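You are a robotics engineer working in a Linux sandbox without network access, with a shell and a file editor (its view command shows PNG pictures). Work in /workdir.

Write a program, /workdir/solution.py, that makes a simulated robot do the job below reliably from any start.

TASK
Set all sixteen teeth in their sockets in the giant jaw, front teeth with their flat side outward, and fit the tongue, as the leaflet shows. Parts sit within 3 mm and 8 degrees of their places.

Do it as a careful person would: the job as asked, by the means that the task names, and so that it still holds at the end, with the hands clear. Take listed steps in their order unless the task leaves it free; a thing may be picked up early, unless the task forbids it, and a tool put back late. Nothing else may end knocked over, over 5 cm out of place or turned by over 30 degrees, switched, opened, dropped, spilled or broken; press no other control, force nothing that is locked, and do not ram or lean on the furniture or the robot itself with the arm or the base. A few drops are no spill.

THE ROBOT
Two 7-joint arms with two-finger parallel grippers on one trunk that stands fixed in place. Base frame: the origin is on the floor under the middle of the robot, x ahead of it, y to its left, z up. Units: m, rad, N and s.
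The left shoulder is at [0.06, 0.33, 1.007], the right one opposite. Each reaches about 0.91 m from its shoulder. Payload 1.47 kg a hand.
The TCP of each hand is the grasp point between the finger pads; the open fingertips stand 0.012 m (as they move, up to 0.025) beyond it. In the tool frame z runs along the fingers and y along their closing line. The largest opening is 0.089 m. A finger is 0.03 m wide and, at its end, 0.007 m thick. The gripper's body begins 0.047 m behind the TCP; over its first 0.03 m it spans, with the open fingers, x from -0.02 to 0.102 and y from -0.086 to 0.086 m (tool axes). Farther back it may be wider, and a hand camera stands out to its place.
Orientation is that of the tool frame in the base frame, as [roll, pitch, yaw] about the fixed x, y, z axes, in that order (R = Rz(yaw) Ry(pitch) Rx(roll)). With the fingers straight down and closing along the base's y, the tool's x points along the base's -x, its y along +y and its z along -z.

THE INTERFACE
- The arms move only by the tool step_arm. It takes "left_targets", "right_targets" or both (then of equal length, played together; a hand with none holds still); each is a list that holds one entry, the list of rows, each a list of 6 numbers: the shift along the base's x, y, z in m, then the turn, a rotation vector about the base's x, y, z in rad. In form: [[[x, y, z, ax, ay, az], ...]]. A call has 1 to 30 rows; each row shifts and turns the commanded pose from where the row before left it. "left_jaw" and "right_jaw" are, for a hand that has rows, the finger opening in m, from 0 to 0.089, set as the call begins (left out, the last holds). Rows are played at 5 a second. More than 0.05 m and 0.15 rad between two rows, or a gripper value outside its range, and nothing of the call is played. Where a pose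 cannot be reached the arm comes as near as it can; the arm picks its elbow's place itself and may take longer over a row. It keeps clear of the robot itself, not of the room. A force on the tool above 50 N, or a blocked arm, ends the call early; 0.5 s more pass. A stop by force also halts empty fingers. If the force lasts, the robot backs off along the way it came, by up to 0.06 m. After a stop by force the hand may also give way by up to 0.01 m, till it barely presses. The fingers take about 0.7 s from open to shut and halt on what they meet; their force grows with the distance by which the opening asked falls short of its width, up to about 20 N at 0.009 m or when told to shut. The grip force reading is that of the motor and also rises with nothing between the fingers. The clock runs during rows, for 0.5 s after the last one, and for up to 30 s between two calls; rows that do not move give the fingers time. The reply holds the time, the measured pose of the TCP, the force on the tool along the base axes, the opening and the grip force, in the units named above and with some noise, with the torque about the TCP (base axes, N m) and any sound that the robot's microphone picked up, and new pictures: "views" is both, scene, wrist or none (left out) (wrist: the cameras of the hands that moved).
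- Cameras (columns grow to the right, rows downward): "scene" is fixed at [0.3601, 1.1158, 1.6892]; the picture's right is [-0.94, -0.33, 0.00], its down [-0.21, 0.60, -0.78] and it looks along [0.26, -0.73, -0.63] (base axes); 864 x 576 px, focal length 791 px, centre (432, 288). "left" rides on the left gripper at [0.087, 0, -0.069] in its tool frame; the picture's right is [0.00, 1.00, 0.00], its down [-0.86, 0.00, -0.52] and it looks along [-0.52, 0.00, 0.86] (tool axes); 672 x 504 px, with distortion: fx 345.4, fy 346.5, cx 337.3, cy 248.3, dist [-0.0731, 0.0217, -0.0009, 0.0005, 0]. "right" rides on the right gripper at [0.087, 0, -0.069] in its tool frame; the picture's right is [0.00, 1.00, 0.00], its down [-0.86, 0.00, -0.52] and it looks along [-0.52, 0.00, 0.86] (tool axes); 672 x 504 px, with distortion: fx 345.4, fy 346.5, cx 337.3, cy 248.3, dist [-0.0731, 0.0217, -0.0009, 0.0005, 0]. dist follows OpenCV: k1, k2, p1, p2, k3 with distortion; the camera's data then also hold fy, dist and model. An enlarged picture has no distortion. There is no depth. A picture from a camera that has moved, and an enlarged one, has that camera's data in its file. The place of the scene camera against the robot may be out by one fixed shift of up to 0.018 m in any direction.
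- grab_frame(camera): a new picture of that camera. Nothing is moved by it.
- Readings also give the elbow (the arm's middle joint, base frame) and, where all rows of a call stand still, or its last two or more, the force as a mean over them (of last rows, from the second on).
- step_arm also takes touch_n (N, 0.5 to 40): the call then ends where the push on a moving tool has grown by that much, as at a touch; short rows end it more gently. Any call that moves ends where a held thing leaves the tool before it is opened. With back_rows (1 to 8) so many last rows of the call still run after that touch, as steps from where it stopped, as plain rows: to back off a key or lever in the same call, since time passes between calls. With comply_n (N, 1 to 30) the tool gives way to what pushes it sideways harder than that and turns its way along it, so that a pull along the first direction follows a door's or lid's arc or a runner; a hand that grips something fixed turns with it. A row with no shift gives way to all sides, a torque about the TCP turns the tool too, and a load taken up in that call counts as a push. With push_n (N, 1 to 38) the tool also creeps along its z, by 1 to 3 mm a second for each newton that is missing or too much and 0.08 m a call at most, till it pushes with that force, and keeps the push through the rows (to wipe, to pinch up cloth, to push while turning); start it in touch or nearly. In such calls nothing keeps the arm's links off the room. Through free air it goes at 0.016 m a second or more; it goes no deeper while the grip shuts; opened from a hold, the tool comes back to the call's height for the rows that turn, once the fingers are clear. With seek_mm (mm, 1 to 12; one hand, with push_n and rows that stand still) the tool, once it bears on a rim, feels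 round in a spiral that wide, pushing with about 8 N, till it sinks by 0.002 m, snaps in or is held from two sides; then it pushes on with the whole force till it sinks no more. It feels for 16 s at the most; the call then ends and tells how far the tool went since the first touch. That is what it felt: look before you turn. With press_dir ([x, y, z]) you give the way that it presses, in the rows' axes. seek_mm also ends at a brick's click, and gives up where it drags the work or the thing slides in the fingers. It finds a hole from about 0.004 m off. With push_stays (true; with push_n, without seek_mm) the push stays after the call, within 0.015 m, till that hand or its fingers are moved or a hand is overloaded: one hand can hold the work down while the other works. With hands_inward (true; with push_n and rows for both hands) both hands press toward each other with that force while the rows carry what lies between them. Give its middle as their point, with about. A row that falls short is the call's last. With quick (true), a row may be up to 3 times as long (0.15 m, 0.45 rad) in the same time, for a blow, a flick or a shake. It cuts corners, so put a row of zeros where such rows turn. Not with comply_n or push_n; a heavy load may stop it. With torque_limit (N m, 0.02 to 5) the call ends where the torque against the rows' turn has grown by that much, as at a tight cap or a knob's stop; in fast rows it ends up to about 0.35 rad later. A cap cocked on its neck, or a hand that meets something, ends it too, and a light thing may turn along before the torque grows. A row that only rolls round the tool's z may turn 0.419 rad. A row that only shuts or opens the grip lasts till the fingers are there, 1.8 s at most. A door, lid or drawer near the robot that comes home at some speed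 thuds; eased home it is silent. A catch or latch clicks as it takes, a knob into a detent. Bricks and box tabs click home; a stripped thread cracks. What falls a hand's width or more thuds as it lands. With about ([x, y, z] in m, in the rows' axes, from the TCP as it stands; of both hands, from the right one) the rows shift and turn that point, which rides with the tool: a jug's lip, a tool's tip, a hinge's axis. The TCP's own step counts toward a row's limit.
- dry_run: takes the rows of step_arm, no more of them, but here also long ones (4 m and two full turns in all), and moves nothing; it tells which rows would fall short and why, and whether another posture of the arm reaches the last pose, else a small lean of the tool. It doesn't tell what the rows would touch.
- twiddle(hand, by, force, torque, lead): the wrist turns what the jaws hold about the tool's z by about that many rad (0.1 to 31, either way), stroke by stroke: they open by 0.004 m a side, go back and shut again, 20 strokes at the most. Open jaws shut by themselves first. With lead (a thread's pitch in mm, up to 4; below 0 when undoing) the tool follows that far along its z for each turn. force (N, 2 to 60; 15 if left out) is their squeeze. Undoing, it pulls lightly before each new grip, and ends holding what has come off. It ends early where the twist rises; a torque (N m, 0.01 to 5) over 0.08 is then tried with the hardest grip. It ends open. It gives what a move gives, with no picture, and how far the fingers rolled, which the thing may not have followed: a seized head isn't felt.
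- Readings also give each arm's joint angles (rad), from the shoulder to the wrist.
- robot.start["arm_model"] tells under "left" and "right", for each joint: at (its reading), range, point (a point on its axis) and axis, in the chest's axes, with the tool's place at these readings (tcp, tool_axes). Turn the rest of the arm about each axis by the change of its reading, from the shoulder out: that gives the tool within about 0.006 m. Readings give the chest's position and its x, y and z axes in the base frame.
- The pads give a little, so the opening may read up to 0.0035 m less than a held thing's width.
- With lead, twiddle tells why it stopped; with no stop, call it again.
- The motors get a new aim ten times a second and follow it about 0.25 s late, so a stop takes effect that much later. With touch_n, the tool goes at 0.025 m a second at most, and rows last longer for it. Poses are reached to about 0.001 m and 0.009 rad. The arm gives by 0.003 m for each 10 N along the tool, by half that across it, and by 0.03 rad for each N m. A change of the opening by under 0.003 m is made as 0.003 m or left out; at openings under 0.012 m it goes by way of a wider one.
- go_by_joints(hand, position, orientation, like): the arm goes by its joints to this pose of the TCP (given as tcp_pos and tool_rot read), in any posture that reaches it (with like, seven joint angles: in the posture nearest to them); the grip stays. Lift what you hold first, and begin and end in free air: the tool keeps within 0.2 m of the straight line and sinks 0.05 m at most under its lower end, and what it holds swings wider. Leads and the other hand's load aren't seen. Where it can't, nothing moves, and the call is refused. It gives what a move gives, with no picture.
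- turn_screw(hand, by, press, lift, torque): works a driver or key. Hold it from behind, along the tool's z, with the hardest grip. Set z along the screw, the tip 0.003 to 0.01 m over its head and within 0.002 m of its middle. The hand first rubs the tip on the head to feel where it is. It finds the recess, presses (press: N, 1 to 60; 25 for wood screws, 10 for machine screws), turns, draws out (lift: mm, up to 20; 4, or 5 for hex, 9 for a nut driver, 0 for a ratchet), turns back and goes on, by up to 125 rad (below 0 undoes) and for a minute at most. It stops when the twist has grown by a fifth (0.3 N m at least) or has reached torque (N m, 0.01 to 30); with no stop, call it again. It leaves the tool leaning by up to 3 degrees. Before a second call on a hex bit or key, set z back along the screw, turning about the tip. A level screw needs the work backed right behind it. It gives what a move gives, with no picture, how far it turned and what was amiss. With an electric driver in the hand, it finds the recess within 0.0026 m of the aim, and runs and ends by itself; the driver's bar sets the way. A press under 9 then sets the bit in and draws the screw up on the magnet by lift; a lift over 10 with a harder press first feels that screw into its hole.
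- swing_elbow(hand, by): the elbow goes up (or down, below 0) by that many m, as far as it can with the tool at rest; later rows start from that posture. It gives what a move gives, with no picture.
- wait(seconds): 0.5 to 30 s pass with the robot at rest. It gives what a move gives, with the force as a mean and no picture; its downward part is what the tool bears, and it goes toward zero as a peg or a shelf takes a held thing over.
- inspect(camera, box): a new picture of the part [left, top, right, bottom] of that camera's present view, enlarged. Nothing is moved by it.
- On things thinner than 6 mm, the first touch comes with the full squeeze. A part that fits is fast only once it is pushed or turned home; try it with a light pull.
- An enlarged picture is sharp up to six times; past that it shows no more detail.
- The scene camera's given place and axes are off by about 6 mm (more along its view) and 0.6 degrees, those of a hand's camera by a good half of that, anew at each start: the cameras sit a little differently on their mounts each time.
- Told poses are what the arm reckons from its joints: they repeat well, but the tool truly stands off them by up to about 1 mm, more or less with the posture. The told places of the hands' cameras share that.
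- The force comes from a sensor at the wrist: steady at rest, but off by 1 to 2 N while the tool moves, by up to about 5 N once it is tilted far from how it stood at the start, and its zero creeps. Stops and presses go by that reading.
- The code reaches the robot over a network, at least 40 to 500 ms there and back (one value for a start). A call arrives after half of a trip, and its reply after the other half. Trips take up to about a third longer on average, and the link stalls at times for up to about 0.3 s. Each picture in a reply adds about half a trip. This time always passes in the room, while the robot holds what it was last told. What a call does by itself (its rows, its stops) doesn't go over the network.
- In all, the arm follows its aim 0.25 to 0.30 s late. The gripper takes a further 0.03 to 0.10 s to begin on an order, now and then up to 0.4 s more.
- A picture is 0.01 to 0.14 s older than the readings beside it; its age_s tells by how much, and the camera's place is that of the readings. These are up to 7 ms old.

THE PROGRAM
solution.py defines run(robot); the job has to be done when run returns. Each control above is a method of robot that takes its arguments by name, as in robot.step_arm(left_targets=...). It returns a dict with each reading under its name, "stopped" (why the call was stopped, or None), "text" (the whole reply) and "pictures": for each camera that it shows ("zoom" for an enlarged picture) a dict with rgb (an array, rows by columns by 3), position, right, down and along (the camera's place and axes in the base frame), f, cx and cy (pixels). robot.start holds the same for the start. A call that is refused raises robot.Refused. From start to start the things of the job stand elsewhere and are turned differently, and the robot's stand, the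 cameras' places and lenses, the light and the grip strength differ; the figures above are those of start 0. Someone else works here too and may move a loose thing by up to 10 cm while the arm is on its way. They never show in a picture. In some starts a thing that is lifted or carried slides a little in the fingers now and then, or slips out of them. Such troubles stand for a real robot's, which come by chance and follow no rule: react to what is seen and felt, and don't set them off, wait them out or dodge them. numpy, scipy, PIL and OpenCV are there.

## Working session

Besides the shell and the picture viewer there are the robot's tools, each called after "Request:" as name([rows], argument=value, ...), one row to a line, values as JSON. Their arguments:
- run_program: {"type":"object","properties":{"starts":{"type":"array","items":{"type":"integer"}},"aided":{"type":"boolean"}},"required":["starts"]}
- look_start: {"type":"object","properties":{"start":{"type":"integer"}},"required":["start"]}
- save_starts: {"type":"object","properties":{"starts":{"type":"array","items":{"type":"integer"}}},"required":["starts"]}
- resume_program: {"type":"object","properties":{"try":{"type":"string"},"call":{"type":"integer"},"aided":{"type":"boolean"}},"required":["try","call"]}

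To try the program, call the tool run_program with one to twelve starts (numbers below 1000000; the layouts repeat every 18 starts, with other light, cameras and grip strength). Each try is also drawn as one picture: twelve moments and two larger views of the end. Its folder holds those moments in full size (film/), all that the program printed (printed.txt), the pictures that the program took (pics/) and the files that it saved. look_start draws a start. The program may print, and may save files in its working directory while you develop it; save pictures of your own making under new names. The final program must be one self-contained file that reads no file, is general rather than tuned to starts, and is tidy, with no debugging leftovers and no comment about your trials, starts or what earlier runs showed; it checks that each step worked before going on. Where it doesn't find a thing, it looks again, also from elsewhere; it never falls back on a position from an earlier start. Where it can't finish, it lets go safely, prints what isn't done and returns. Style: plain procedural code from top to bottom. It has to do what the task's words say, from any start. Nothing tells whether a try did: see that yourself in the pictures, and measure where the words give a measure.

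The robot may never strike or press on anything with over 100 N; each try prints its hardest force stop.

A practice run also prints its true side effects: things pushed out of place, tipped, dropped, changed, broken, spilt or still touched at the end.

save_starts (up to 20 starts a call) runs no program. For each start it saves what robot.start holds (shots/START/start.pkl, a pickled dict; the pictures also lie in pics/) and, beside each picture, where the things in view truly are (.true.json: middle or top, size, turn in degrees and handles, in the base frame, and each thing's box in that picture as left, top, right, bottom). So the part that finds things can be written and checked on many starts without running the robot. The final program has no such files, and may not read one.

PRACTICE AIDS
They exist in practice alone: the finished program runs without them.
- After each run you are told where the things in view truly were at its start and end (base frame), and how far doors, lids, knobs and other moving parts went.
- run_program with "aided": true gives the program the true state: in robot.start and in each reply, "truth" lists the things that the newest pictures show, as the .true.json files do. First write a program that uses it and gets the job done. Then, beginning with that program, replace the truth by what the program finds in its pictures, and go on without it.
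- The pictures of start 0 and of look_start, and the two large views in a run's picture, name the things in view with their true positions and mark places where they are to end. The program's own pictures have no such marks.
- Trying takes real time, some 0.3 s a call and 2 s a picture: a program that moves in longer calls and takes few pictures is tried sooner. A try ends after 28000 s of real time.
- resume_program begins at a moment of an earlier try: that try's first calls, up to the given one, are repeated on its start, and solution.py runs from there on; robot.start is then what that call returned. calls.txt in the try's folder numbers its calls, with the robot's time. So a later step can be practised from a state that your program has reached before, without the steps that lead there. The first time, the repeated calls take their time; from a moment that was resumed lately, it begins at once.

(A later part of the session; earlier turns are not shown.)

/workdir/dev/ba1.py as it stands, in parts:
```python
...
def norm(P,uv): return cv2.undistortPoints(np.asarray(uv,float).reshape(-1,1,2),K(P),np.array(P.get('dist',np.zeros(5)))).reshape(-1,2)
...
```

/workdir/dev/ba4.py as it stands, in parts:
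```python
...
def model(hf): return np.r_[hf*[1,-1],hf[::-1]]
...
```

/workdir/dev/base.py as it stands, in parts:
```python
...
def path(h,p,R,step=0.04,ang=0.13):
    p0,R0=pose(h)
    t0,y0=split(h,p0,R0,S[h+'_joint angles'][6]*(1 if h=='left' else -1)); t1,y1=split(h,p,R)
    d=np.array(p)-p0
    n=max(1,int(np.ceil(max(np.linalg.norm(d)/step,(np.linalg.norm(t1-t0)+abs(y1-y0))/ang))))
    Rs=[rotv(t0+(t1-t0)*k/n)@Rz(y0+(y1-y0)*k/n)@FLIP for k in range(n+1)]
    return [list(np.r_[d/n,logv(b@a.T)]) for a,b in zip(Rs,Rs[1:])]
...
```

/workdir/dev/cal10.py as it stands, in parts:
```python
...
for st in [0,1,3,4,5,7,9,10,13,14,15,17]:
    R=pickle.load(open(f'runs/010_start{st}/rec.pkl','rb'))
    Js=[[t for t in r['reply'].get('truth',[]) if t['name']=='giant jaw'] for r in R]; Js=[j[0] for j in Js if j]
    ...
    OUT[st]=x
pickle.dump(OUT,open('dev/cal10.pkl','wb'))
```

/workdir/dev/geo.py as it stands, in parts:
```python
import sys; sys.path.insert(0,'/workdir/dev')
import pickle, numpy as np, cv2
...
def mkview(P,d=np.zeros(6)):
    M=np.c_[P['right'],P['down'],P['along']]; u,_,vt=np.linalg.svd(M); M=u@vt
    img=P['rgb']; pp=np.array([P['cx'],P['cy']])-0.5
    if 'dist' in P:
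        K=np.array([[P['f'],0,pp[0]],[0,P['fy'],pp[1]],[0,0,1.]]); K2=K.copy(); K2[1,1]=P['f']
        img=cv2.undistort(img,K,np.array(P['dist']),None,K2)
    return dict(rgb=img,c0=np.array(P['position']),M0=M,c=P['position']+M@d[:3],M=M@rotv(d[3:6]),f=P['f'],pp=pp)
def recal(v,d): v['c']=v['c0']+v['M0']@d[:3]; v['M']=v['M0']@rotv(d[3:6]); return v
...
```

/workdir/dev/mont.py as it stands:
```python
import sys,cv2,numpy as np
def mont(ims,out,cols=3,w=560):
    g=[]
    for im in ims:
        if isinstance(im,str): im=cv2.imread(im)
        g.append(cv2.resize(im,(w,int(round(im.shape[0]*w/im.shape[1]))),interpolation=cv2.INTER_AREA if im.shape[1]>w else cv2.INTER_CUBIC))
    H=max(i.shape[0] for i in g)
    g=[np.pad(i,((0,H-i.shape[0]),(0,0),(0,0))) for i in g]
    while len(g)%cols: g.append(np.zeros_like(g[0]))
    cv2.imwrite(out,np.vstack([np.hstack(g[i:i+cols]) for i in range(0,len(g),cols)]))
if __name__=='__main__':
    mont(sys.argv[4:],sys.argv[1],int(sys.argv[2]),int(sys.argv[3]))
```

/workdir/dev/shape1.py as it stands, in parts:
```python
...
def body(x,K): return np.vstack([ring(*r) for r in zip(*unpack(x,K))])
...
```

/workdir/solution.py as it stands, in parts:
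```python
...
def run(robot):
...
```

View /workdir/v/a.png

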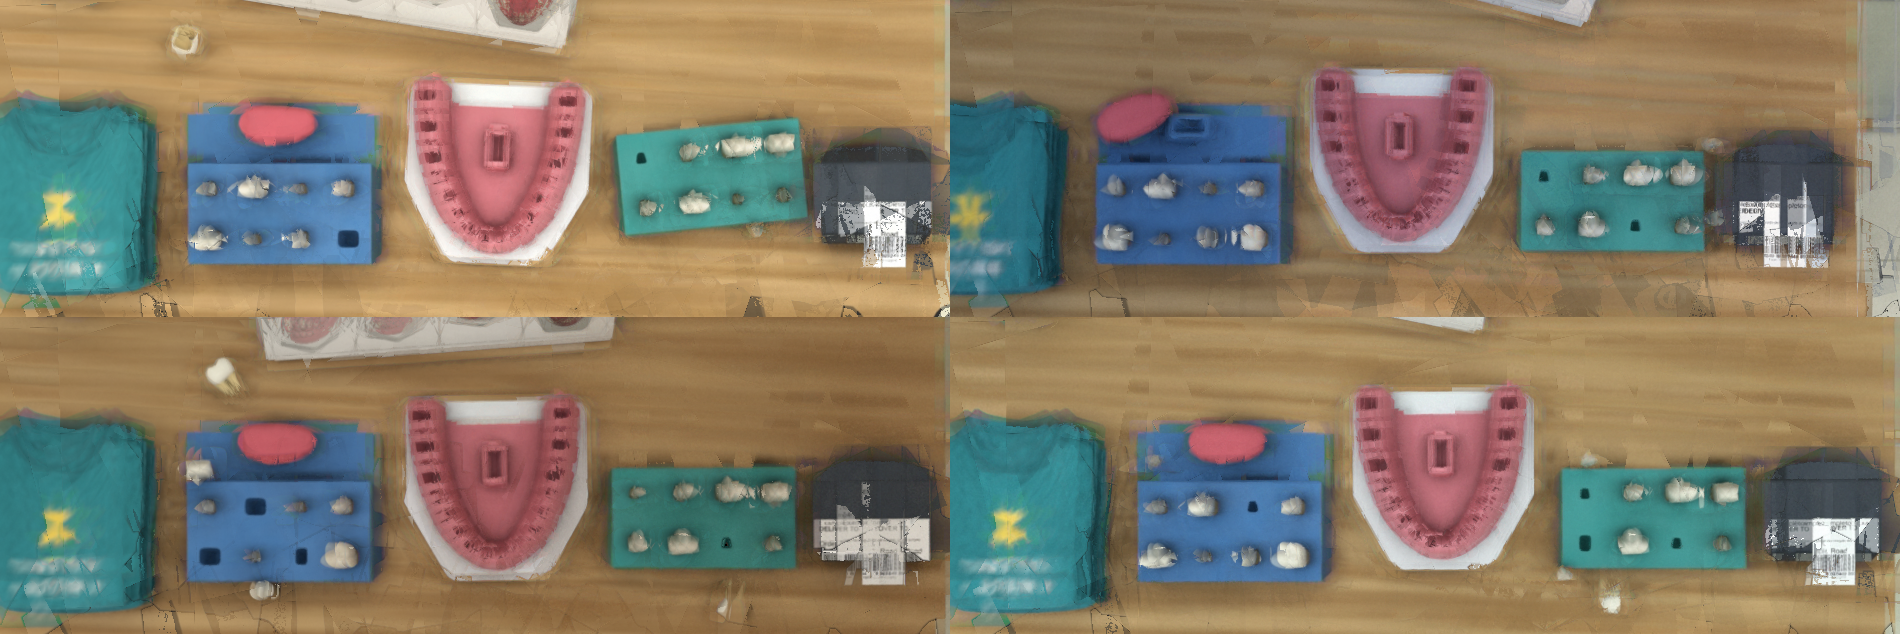

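```bash
mkdir -p /workdir/dev && cd /workdir && cat > dev/core.py <<'E'
import numpy as np, cv2
from scipy import ndimage
from scipy.spatial.transform import Rotation
MM, DEG = 1e-3, np.pi/180
def frame(turn=(0,0,0), at=(0,0,0)):
    turn, at = np.asarray(turn,float), np.asarray(at,float)
    T = np.zeros(np.broadcast_shapes(turn.shape[:-1], at.shape[:-1])+(4,4))
    T[...,:3,:3] = Rotation.from_rotvec(turn.reshape(-1,3)).as_matrix().reshape(turn.shape+(3,))
    T[...,:3,3], T[...,3,3] = at, 1
    return T
def carry(T, X): return np.asarray(X) @ np.swapaxes(T[...,:3,:3],-1,-2) + T[...,None,:3,3]
inv=np.linalg.inv
def make_view(P, mount=np.eye(4)):
    u,_,vt=np.linalg.svd(np.c_[P['right'],P['down'],P['along']])
    told=frame(at=P['position']); told[:3,:3]=u@vt
    rgb=P['rgb']; pp=np.array([P['cx'],P['cy']])-0.5
    if 'dist' in P:
        K=np.array([[P['f'],0,pp[0]],[0,P['fy'],pp[1]],[0,0,1.]]); K2=K.copy(); K2[1,1]=P['f']
        rgb=cv2.undistort(rgb,K,np.array(P['dist']),None,K2)
    return dict(rgb=cv2.GaussianBlur(rgb,(0,0),0.6),told=told,T=told@mount,f=P['f'],pp=pp,hidden=np.zeros(rgb.shape[:2],np.uint8))
def project(v,X):
    q=(X-v['T'][:3,3])@v['T'][:3,:3]
    return q[...,:2]/np.maximum(q[...,2:],0.01)*v['f']+v['pp']
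def whiteness(c): return (1.7*c.min(-1)-0.7*c.max(-1))/120
def darkness(c): return -np.log(c.max(-1)+10)
def redness(c): return np.log((c[...,0]+5)/(c[...,1]+5))
def coolness(c): return np.log((c[...,1]+c[...,2]+20)/(2*c[...,0]+20))
def sample(img,uv,outside=0,mode=cv2.INTER_LINEAR):
    uv=uv.astype(np.float32); return cv2.remap(img,uv[...,0],uv[...,1],mode,borderValue=outside)
def edges(v,body,feature,reach,count=40,least=0.15):
    uv=project(v,body); eye=v['T'][:3,3]
    a=cv2.convexHull(uv.astype(np.float32),returnPoints=False)[:,0]; b=np.roll(a,-1)
    side=uv[b]-uv[a]; length=np.linalg.norm(side,axis=1)+1e-9; run=np.cumsum(length)
    s=(np.arange(count)+.5)/count*run[-1]; k=np.searchsorted(run,s)
    X=body[b[k]]+(body[a[k]]-body[b[k]])*((run[k]-s)/length[k])[:,None]
    p=project(v,X); n=np.c_[side[k,1],-side[k,0]]/length[k,None]
    px=v['f']/max(((X-eye)@v['T'][:3,2]).mean(),0.03)
    span=max(reach*px,1.5); t=np.linspace(-1,1,25)*(span+1); lag=max(1,int(round(0.9/(t[1]-t[0]))))
    grid=p[:,None]+n[:,None]*t[:,None]
    seen=sample(v['hidden'],grid,1,cv2.INTER_NEAREST).max(1)==0
    prof=feature(sample(v['rgb'],grid).astype(np.float32))
    drop=prof[:,:-2*lag]-prof[:,2*lag:]; t=t[lag:-lag]
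    j=(drop*np.exp(-.5*(t/span)**2)).argmax(1); top=drop[np.arange(count),j]
    w=np.maximum(drop-0.5*top[:,None],0)*(abs(np.arange(len(t))-j[:,None])<=lag+1)+1e-9
    e=p+n*((w@t)/w.sum(1))[:,None]
    N=np.c_[n,-((e-v['pp'])*n).sum(1)/v['f']]@v['T'][:3,:3].T; N/=np.linalg.norm(N,axis=1)[:,None]
    gap=((eye-X)*N).sum(1)
    return X[seen],N[seen],gap[seen],(top>least)[seen]
def ring(z,a,f,b,n,t,count=24):
    ph=np.arange(count)*2*np.pi/count
    u,w=(np.sign(c)*abs(c)**(2/n) for c in (np.cos(ph),np.sin(ph)))
    return np.c_[a*u*(1+t*w),(f-b)/2+(f+b)/2*w,np.full(count,z)]*MM
def draw(v,body,im,col=(0,255,0)):
    cv2.polylines(im,[(cv2.convexHull(project(v,body).astype(np.float32))*16).astype(np.int32)],True,col,1,cv2.LINE_AA,4)
E
cat > dev/meas1.py <<'E'
import sys; sys.path.insert(0,'/workdir/dev')
from core import *
import pickle
from mont import mont
from scipy.optimize import least_squares
np.set_printoptions(suppress=True,linewidth=170,precision=2)
C=pickle.load(open('dev/cal10.pkl','rb'))
def views(st,tag):
    x=C[st]; out=[]
    for r in pickle.load(open(f'runs/010_start{st}/rec.pkl','rb')):
        if r['tag']==tag:
            d=x[6*(r['cam']=='right'):][:6]; v=make_view(r['pic'],frame(d[3:6],d[:3])); v['J']=frame([0,0,x[15]],x[12:15]-[0,0,0.044])
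            v['hidden']=cv2.dilate((v['rgb'].max(2)<45).astype(np.uint8)&(np.ptp(v['rgb'].astype(int),axis=2)<12).astype(np.uint8),np.ones((3,3),np.uint8)); v['hidden']=cv2.morphologyEx(v['hidden'],cv2.MORPH_OPEN,np.ones((9,9),np.uint8)); out.append(v)
    return out
def rounded(corners,r,n=5):
    c=np.array(corners,float); out=[]
    for i in range(len(c)):
        a,b=c[i]-c[i-1],c[(i+1)%len(c)]-c[i]
        t0,t1=np.arctan2(-a[0],a[1]),np.arctan2(-b[0],b[1]); t1=t0+(t1-t0)%(2*np.pi)
        t=np.linspace(t0,t1,n); out.append(c[i]+r*np.c_[np.cos(t),np.sin(t)])
    return np.vstack(out)
def prism(poly,*zs): return np.vstack([np.c_[poly,np.full(len(poly),z)] for z in zs])*MM
def fitshape(V,model,x0,feature,reaches,key='J',count=80,prior=0.02):
    x=np.array(x0,float)
    for L in reaches:
        E=[]
        for v in V:
            for k,b in enumerate(model(x,v)):
                X,N,g,ok=edges(v,carry(v[key],b),feature,L*MM,count)
                if ok.sum(): E.append((v,k,N[ok],(X[ok]*N[ok]).sum(1)+g[ok]))
        def res(x):
            B={id(v):model(x,v) for v in V}
            return np.r_[np.concatenate([((carry(v[key],B[id(v)][k])@N.T).max(0)-d)/MM for v,k,N,d in E]),(x-x0)*prior]
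        s=least_squares(res,x,loss='cauchy',f_scale=0.2*L**.5,max_nfev=8); x=s.x
    print('med',np.median(abs(s.fun)).round(2),'n',len(s.fun),x); return x
if __name__=='__main__':
    V=sum([views(st,'jaw') for st in (3,4,7,9,13,17)],[])
    def base(x,v=None):
        half=[(x[0],x[1]),(x[2],x[3]),(x[4],x[5])]
        return [prism(rounded([(u,-w) for u,w in half]+half[::-1],x[6]),0,x[7])]
    xb=fitshape(V,base,[-96,46,-17,97,96,97,15,8],whiteness,(4,2,1))
    U=[-81.07,-72.94,-58.25,-38.39,-16.79,11.39,46.25,81.07]; W=[9.17,25.71,40.56,52.37,61.92,70.6,77.17,80.19]; A=[14.25,36.5,52.25,62.25,69.25,76,82,88]
    RIM={}
    for k in range(8):
        def rim(x,v=None):
            return [carry(frame([0,0,(90-s*x[2])*DEG],[x[0]*MM,s*x[1]*MM,0]),ring(44,x[3],x[4],x[4],x[5],x[6]/10,48)) for s in (1,-1)]
        a,f,t=[(5.5,6.7,2),(5.5,6.7,2),(7.2,9,2),(7.2,10.2,0),(7.2,10.2,0),(13.7,10.7,0),(13.7,10.7,0),(13.7,10.7,0)][k]
        RIM[k]=rim(fitshape(V,rim,[U[k],W[k],A[k],a,f,5,t],darkness,(2,1),count=24))
    def slot(x,v=None): return [carry(frame(at=[x[0]*MM,0,0]),ring(x[3],x[1],x[2],x[2],12,0,48))]
    xs=fitshape(V,slot,[26,20,8.5,37],darkness,(3,2,1))
    ims=[]
    for v in V[:48:9]:
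        im=v['rgb'][:,:,::-1].copy()
        for b in base(xb)+sum(RIM.values(),[])+slot(xs): draw(v,carry(v['J'],b),im)
        ims.append(im)
    mont(ims,'v/a.png',3,640)
E
time python3 dev/meas1.py
```

```text
med 0.22 n 2444 [-95.06  49.   -14.22  97.08  95.28  94.54  15.58  14.24]
med 0.22 n 1498 [-80.48   9.05  14.13   5.24   6.64   5.01   2.61]
med 0.2 n 1881 [-72.52  25.45  36.6    5.34   6.64   4.86   2.54]
med 0.23 n 1907 [-57.82  40.14  51.99   6.96   8.99   4.95   2.32]
med 0.24 n 1898 [-38.34  52.44  62.26   7.16  10.16   4.63   0.03]
med 0.2 n 1915 [-16.68  62.01  69.45   7.19  10.16   4.66   0.02]
med 0.23 n 2155 [11.64 70.67 76.22 13.86 10.76  4.81  0.19]
med 0.23 n 2114 [46.62 77.25 82.18 13.8  10.74  4.91  0.19]
med 0.24 n 1848 [81.35 80.21 88.37 13.36 10.74  4.74  0.18]
med 0.3 n 2735 [25.89 18.23  7.74 34.34]
real	0m9.328s
user	0m15.182s
sys	0m0.311s
```

View /workdir/v/a.png

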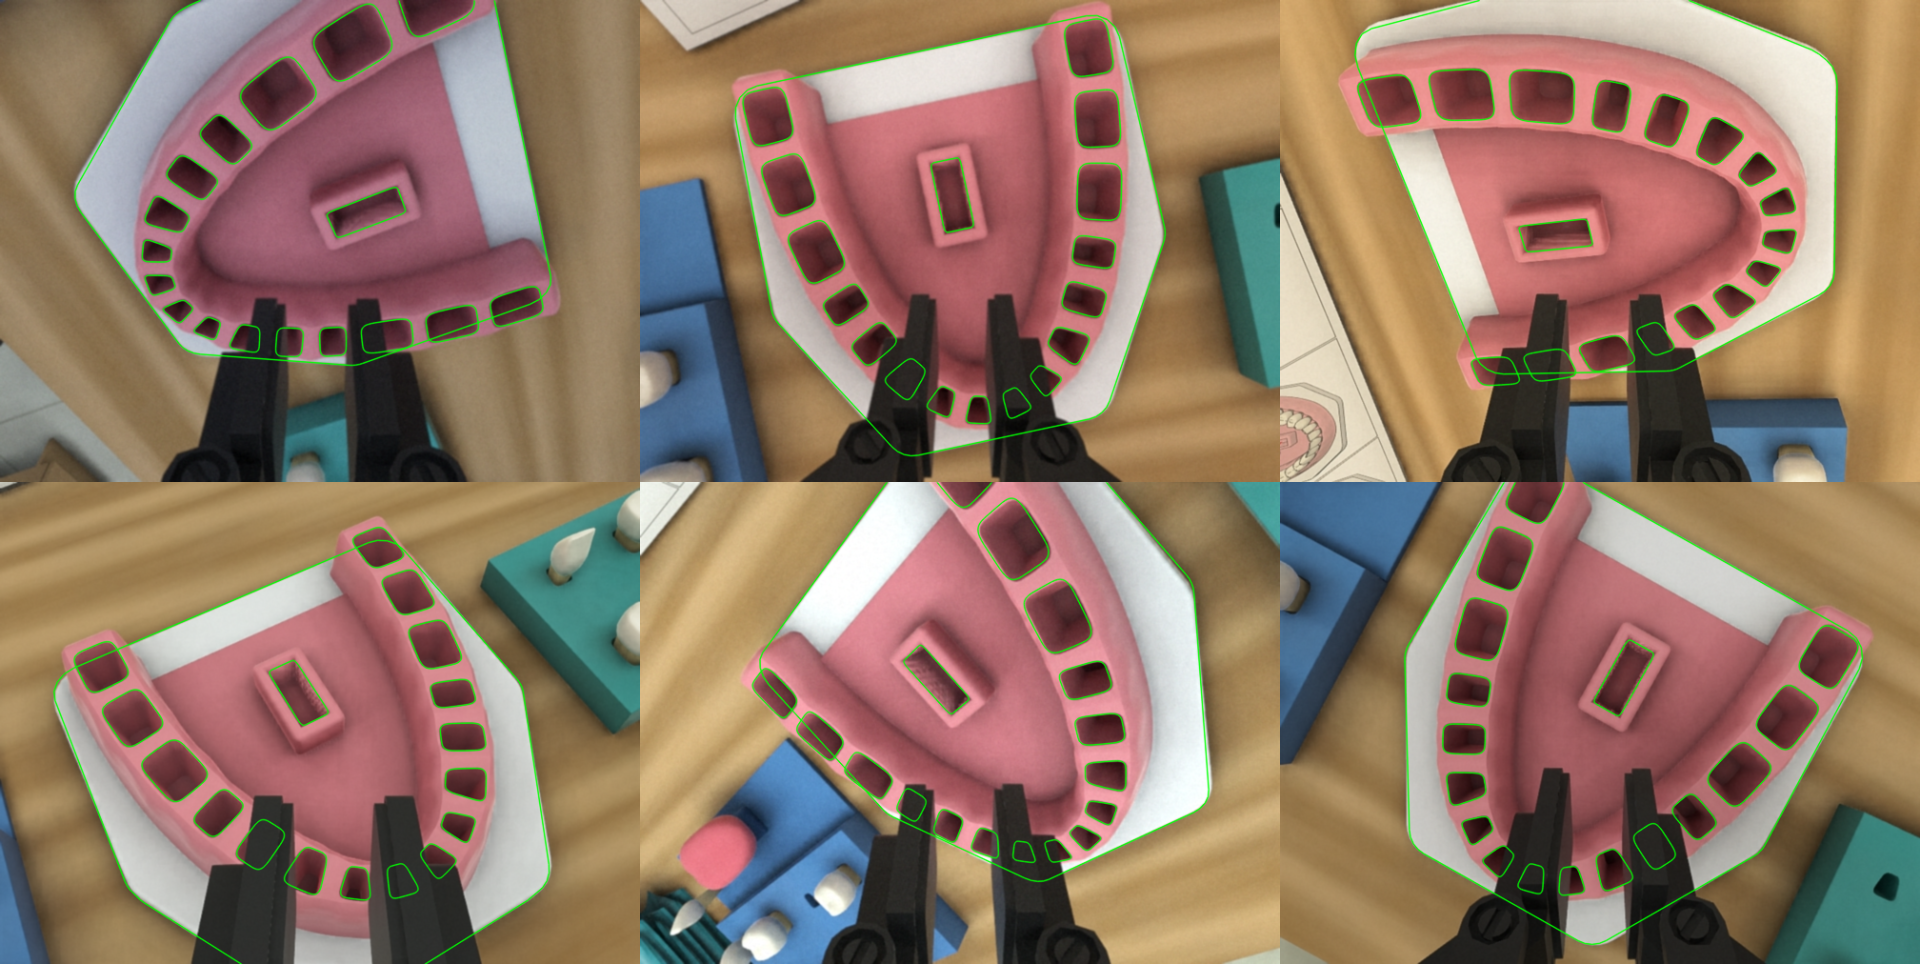

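```bash
cd /workdir && cat > dev/meas2.py <<'E'
from meas1 import *
XS,YS=np.arange(0.45,1.05,0.004),np.arange(-0.65,0.8,0.004)
def share(V,z,test):
    G=np.stack(np.meshgrid(XS,YS,[z],indexing='ij'),-1)[:,:,0]; s=n=0
    for v in V:
        uv=project(v,G); seen=sample(v['hidden'],uv,1,cv2.INTER_NEAREST)==0
        s=s+seen*test(sample(v['rgb'],uv).astype(np.float32)); n=n+seen
    return (s/np.maximum(n,1)).astype(np.float32)
def locate(F,poly):
    best=(-9,)
    for a in np.arange(-90,90,3)*DEG:
        m=np.zeros((81,81),np.uint8); cv2.fillConvexPoly(m,np.round((carry(frame([0,0,a]),poly)[:,1::-1]/0.004+40)*8).astype(np.int32),1,shift=3)
        band=cv2.dilate(m,np.ones((7,7),np.uint8))-m
        s=cv2.filter2D(F,-1,(m/m.sum()-band/band.sum()).astype(np.float32),borderType=cv2.BORDER_CONSTANT); i,j=np.unravel_index(s.argmax(),s.shape)
        if s[i,j]>best[0]: best=(s[i,j],frame([0,0,a],[XS[i],YS[j],0.74]))
    return best
def blue(c): return (c[...,2]>1.5*c[...,0])&(c[...,2]>1.25*c[...,1])&(c[...,2]>60)
def teal(c): return (c[...,1]>1.5*c[...,0])&(c[...,2]<1.25*c[...,1])&(c[...,1]>45)
def box(x0,x1,y0,y1,*zs): return prism(np.array([(x0,y0),(x1,y0),(x1,y1),(x0,y1)]),*zs)
if __name__=='__main__':
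  ims=[]
  for st in (0,10,13,3):
    V=views(st,'sweep')
    for nm,test,poly in (('teal',teal,box(-60,60,-111,111,0)),('blue',blue,box(-60,120,-111,111,0))):
        s,T=locate(share(V,0.76,test),poly)
        for v in V: v['K']=T
        if nm=='teal': mod=lambda x,v=None:[carry(frame([0,0,x[2]*DEG],[x[0]*MM,x[1]*MM,0]),box(-x[3],x[3],-x[4],x[4],0,x[5]))]; x0=[0,0,0,60,111,25]
        else: mod=lambda x,v=None:[carry(frame([0,0,x[2]*DEG],[x[0]*MM,x[1]*MM,0]),b) for b in (box(-60,60,-x[4],x[4],0,x[5]),box(-60,x[3],-x[4],x[4],0,x[6]))]; x0=[0,0,0,128,111,25,5]
        x=fitshape(V,mod,x0,coolness,(8,4,2),key='K'); T=T@frame([0,0,x[2]*DEG],[x[0]*MM,x[1]*MM,0]); print(st,nm,round(s,2),T[:3,3]*1e3)
        TR=pickle.load(open('dev/truth.pkl','rb'))[st]
        P=carry(inv(T),np.array([t['centre'] for t in TR if t['name'].endswith('tooth')]))*1e3
        print(np.round(P[(abs(P[:,0])<50)&(abs(P[:,1])<100)][:,:2],1).tolist())
        if st==3 and nm=='blue':
            for z,k in ((25,9),(17,7),(5,13)):
                G=np.stack(np.meshgrid(np.arange(140,-70,-.4),np.arange(125,-125,-.4),[z],indexing='ij'),-1)[:,:,0]*MM
                v=min(V,key=lambda v:np.linalg.norm(v['T'][:2,3]-carry(T,[[0.0 if z!=17 else -0.05,0.0 if z!=5 else -0.1,0]])[0,:2]))
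                im=sample(v['rgb'],project(v,carry(T,G)))[:,:,::-1].copy(); im[::50]=100; im[:,12::50]=100; ims.append(im)
  mont(ims,'v/a.png',3,625)
E
time python3 dev/meas2.py
```

```text
med 0.34 n 678 [  0.51  -3.92  -0.34  58.82 109.09  26.12]
0 teal 0.63 [ 718.92 -133.84  740.  ]
[[29.4, -28.2], [-30.4, 27.0], [29.9, 27.0], [-30.0, 82.2], [-30.2, -82.6], [-30.8, -27.3]]
med 0.32 n 872 [ -3.92   3.75   0.02 132.02 109.36  26.37   5.37]
0 blue 0.6 [674.08 385.75 740.  ]
[[29.9, 27.2], [-30.0, 81.3], [29.9, -82.8], [-30.1, -28.7], [30.0, 82.2], [29.9, -27.8], [-30.1, 27.3]]
med 0.34 n 643 [  0.1   -2.27   0.17  59.05 109.69  24.35]
10 teal 0.66 [ 690.1  -124.27  740.  ]
[[29.7, -82.8], [29.8, -27.8], [-30.0, 27.4], [30.0, 27.2], [-29.9, 82.4], [-30.3, -82.6], [30.1, 82.2]]
med 0.44 n 825 [ -0.29   4.37   0.29 131.23 109.65  24.22   4.64]
10 blue 0.62 [673.71 386.37 740.  ]
[[29.9, -83.5], [30.7, 81.5], [30.1, -28.5], [-29.6, 26.8], [-30.1, -83.2]]
med 0.3 n 668 [ -0.39  -2.13   0.28  59.12 109.72  22.99]
13 teal 0.73 [ 689.61 -124.13  740.  ]
[[30.2, -29.0], [-29.5, 26.3], [30.5, 26.0], [-30.0, -82.7]]
med 0.34 n 886 [ -0.54   3.66   0.02 131.43 109.65  23.71   3.26]
13 blue 0.58 [673.46 385.66 740.  ]
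[[30.6, 27.3], [-29.5, -82.6], [-29.4, 82.4], [30.5, -82.7], [-29.5, -28.6], [30.6, 82.3], [-29.4, 27.4]]
med 0.34 n 699 [ -0.85  -4.51   0.01  58.82 109.57  23.97]
3 teal 0.68 [689.15 -74.51 740.  ]
[[30.8, -27.5], [-29.1, 27.5], [30.9, 26.5], [-29.1, 81.5], [-29.2, -82.5]]
med 0.29 n 771 [  0.37   1.58  -0.15 130.78 109.52  23.85   2.94]
3 blue 0.58 [674.37 435.58 740.  ]
[[29.6, 27.5], [-30.1, -82.7], [-30.6, 82.3], [29.9, -83.5], [-30.3, -28.7], [29.4, 82.5], [29.7, -27.5], [-30.4, 27.3]]
real	0m7.710s
user	0m7.656s
sys	0m0.526s
```

View /workdir/v/a.png

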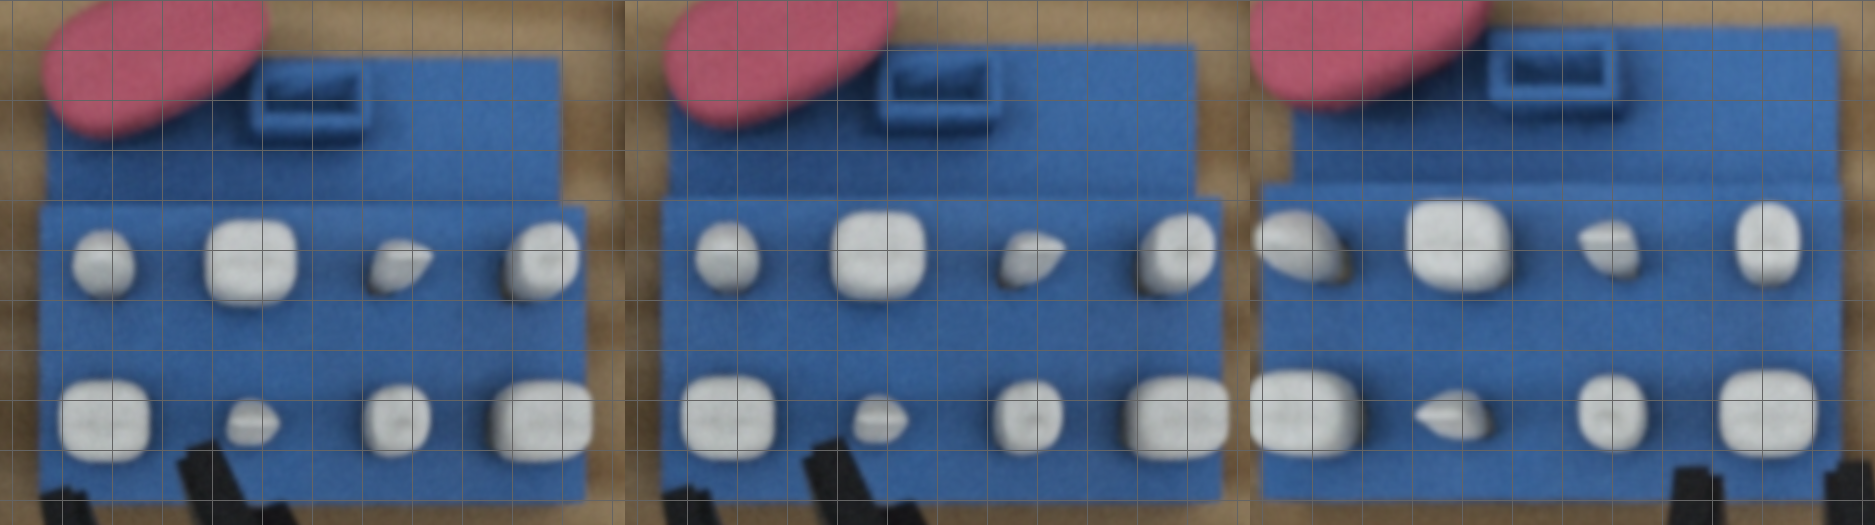

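```bash
cd /workdir && cat > dev/meas3.py <<'E'
from meas1 import *
cal=pickle.load(open('dev/cal12.pkl','rb'))
V=[]
for r in pickle.load(open('runs/004_start12/rec.pkl','rb')):
    if r['tag']=='tongue':
        d=cal[:6]; v=make_view(r['pic'],frame(d[3:6],d[:3])); v['K']=frame([0,0,np.pi],[0.778,0.386,0.744])
        v['hidden']=cv2.morphologyEx(((v['rgb'].max(2)<55)&(np.ptp(v['rgb'].astype(int),axis=2)<14)).astype(np.uint8),cv2.MORPH_OPEN,np.ones((9,9),np.uint8)); V.append(v)
print(len(V))
Z=[18,20,24,28,32,36,38.5,40]; K=len(Z)
def mod(x,v=None):
    T=frame([0,0,x[2]*DEG],[x[0]*MM,0,0]); a,f,b=x[6:6+3*K].reshape(3,K)
    z=np.array(Z,float); z[0]=x[5]; z[-1]=x[1]
    return [carry(T,np.vstack([ring(z[i],a[i],f[i],b[i],x[3],x[4]/10,48) for i in range(K)]))]
f=[25,36,44,46,44,36,27,12]
x=fitshape(V,mod,np.r_[0,40,0,2.4,-1,18,[13,18,22.5,23.7,22.5,18,13,5],f,f],redness,(5,3,2,1,1),key='K',prior=0.08)
print(x[6:].reshape(3,K))
ims=[]
for v in V[:12]:
    im=v['rgb'][:,:,::-1].copy(); draw(v,carry(v['K'],mod(x)[0]),im); ims.append(im)
mont(ims,'v/a.png',6,330)
E
time python3 dev/meas3.py; cat > /tmp/a.py <<'E'
import sys; sys.path.insert(0,'dev')
from meas2 import *
def tip(w): return 0.012+np.sqrt(0.055**2-(w/2-0.009)**2)-0.04204
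def fingers(w):
    t=tip(w)/MM; h=w/2/MM
    return [box(-15,15,s*h,s*(h+7),t,t-38) for s in(1,-1)]+[box(-8,8,s*h,s*(h+12),t-8,t-45) for s in(1,-1)]+[np.r_[box(-15,15,s*(h),s*(h+22),t-38),box(-15,15,s*h,s*(h+32),t-58),box(-15,15,0,s*(h+50),t-72)] for s in (1,-1)]
cal=pickle.load(open('dev/cal12.pkl','rb'))
R=[(r,cal) for r in pickle.load(open('runs/008_start12/rec.pkl','rb')) if r['cam']!='scene'];print([(i,r['cam'][0],r['tag'],r['box'] is None) for i,(r,c) in enumerate(R)][:14])
R2=[(r,cal) for r in pickle.load(open('runs/003_start12/rec.pkl','rb')) if r['box'] is None and r['cam']!='scene']
R3=[(r,C[13]) for r in pickle.load(open('runs/010_start13/rec.pkl','rb'))]
ims=[]
for r,c in [R[0],R[2],R2[0],R3[7],R3[8],R3[22]]:
    d=c[6*(r['cam']=='right'):][:6]; v=make_view(r['pic'],frame(d[3:6],d[:3])); h=r['cam']
    T=frame(Rotation.from_euler('xyz',r['state'][h+'_tool_rot']).as_rotvec(),r['state'][h+'_tcp_pos'])
    im=(255*(v['rgb'][:,:,::-1]/255)**.6).astype(np.uint8).copy()
    for b in fingers(r['state'][h+'_gripper_width']): draw(v,carry(T,b),im)
    ims.append(im)
mont(ims,'v/b.png',3,600)
E
python3 /tmp/a.py
```

```text
13
med 0.17 n 880 [-1.98 40.    0.04  2.81 -1.01 18.49 12.6  16.78 22.66 20.72 23.41 21.93 18.    5.   25.32 33.3  42.8  45.88 44.82 40.94 32.73 12.   24.86 37.79 43.51 46.42 45.5  41.97
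 32.87 12.  ]
[[12.6  16.78 22.66 20.72 23.41 21.93 18.    5.  ]
 [25.32 33.3  42.8  45.88 44.82 40.94 32.73 12.  ]
 [24.86 37.79 43.51 46.42 45.5  41.97 32.87 12.  ]]
[(0, 'l', 'inc open', False), (1, 'l', 'inc shut', False), (2, 'l', 'inc up', False), (3, 'r', 'inc side', False), (4, 'r', 'inc side', False), (5, 'r', 'inc side', False), (6, 'l', 'inc over', False), (7, 'l', 'inc done', False), (8, 'r', 'inc done', False), (9, 'l', 'can open', False), (10, 'l', 'can shut', False), (11, 'l', 'can up', False), (12, 'r', 'can side', False), (13, 'r', 'can side', False)]
real	0m5.170s
user	0m7.778s
sys	0m0.254s
```

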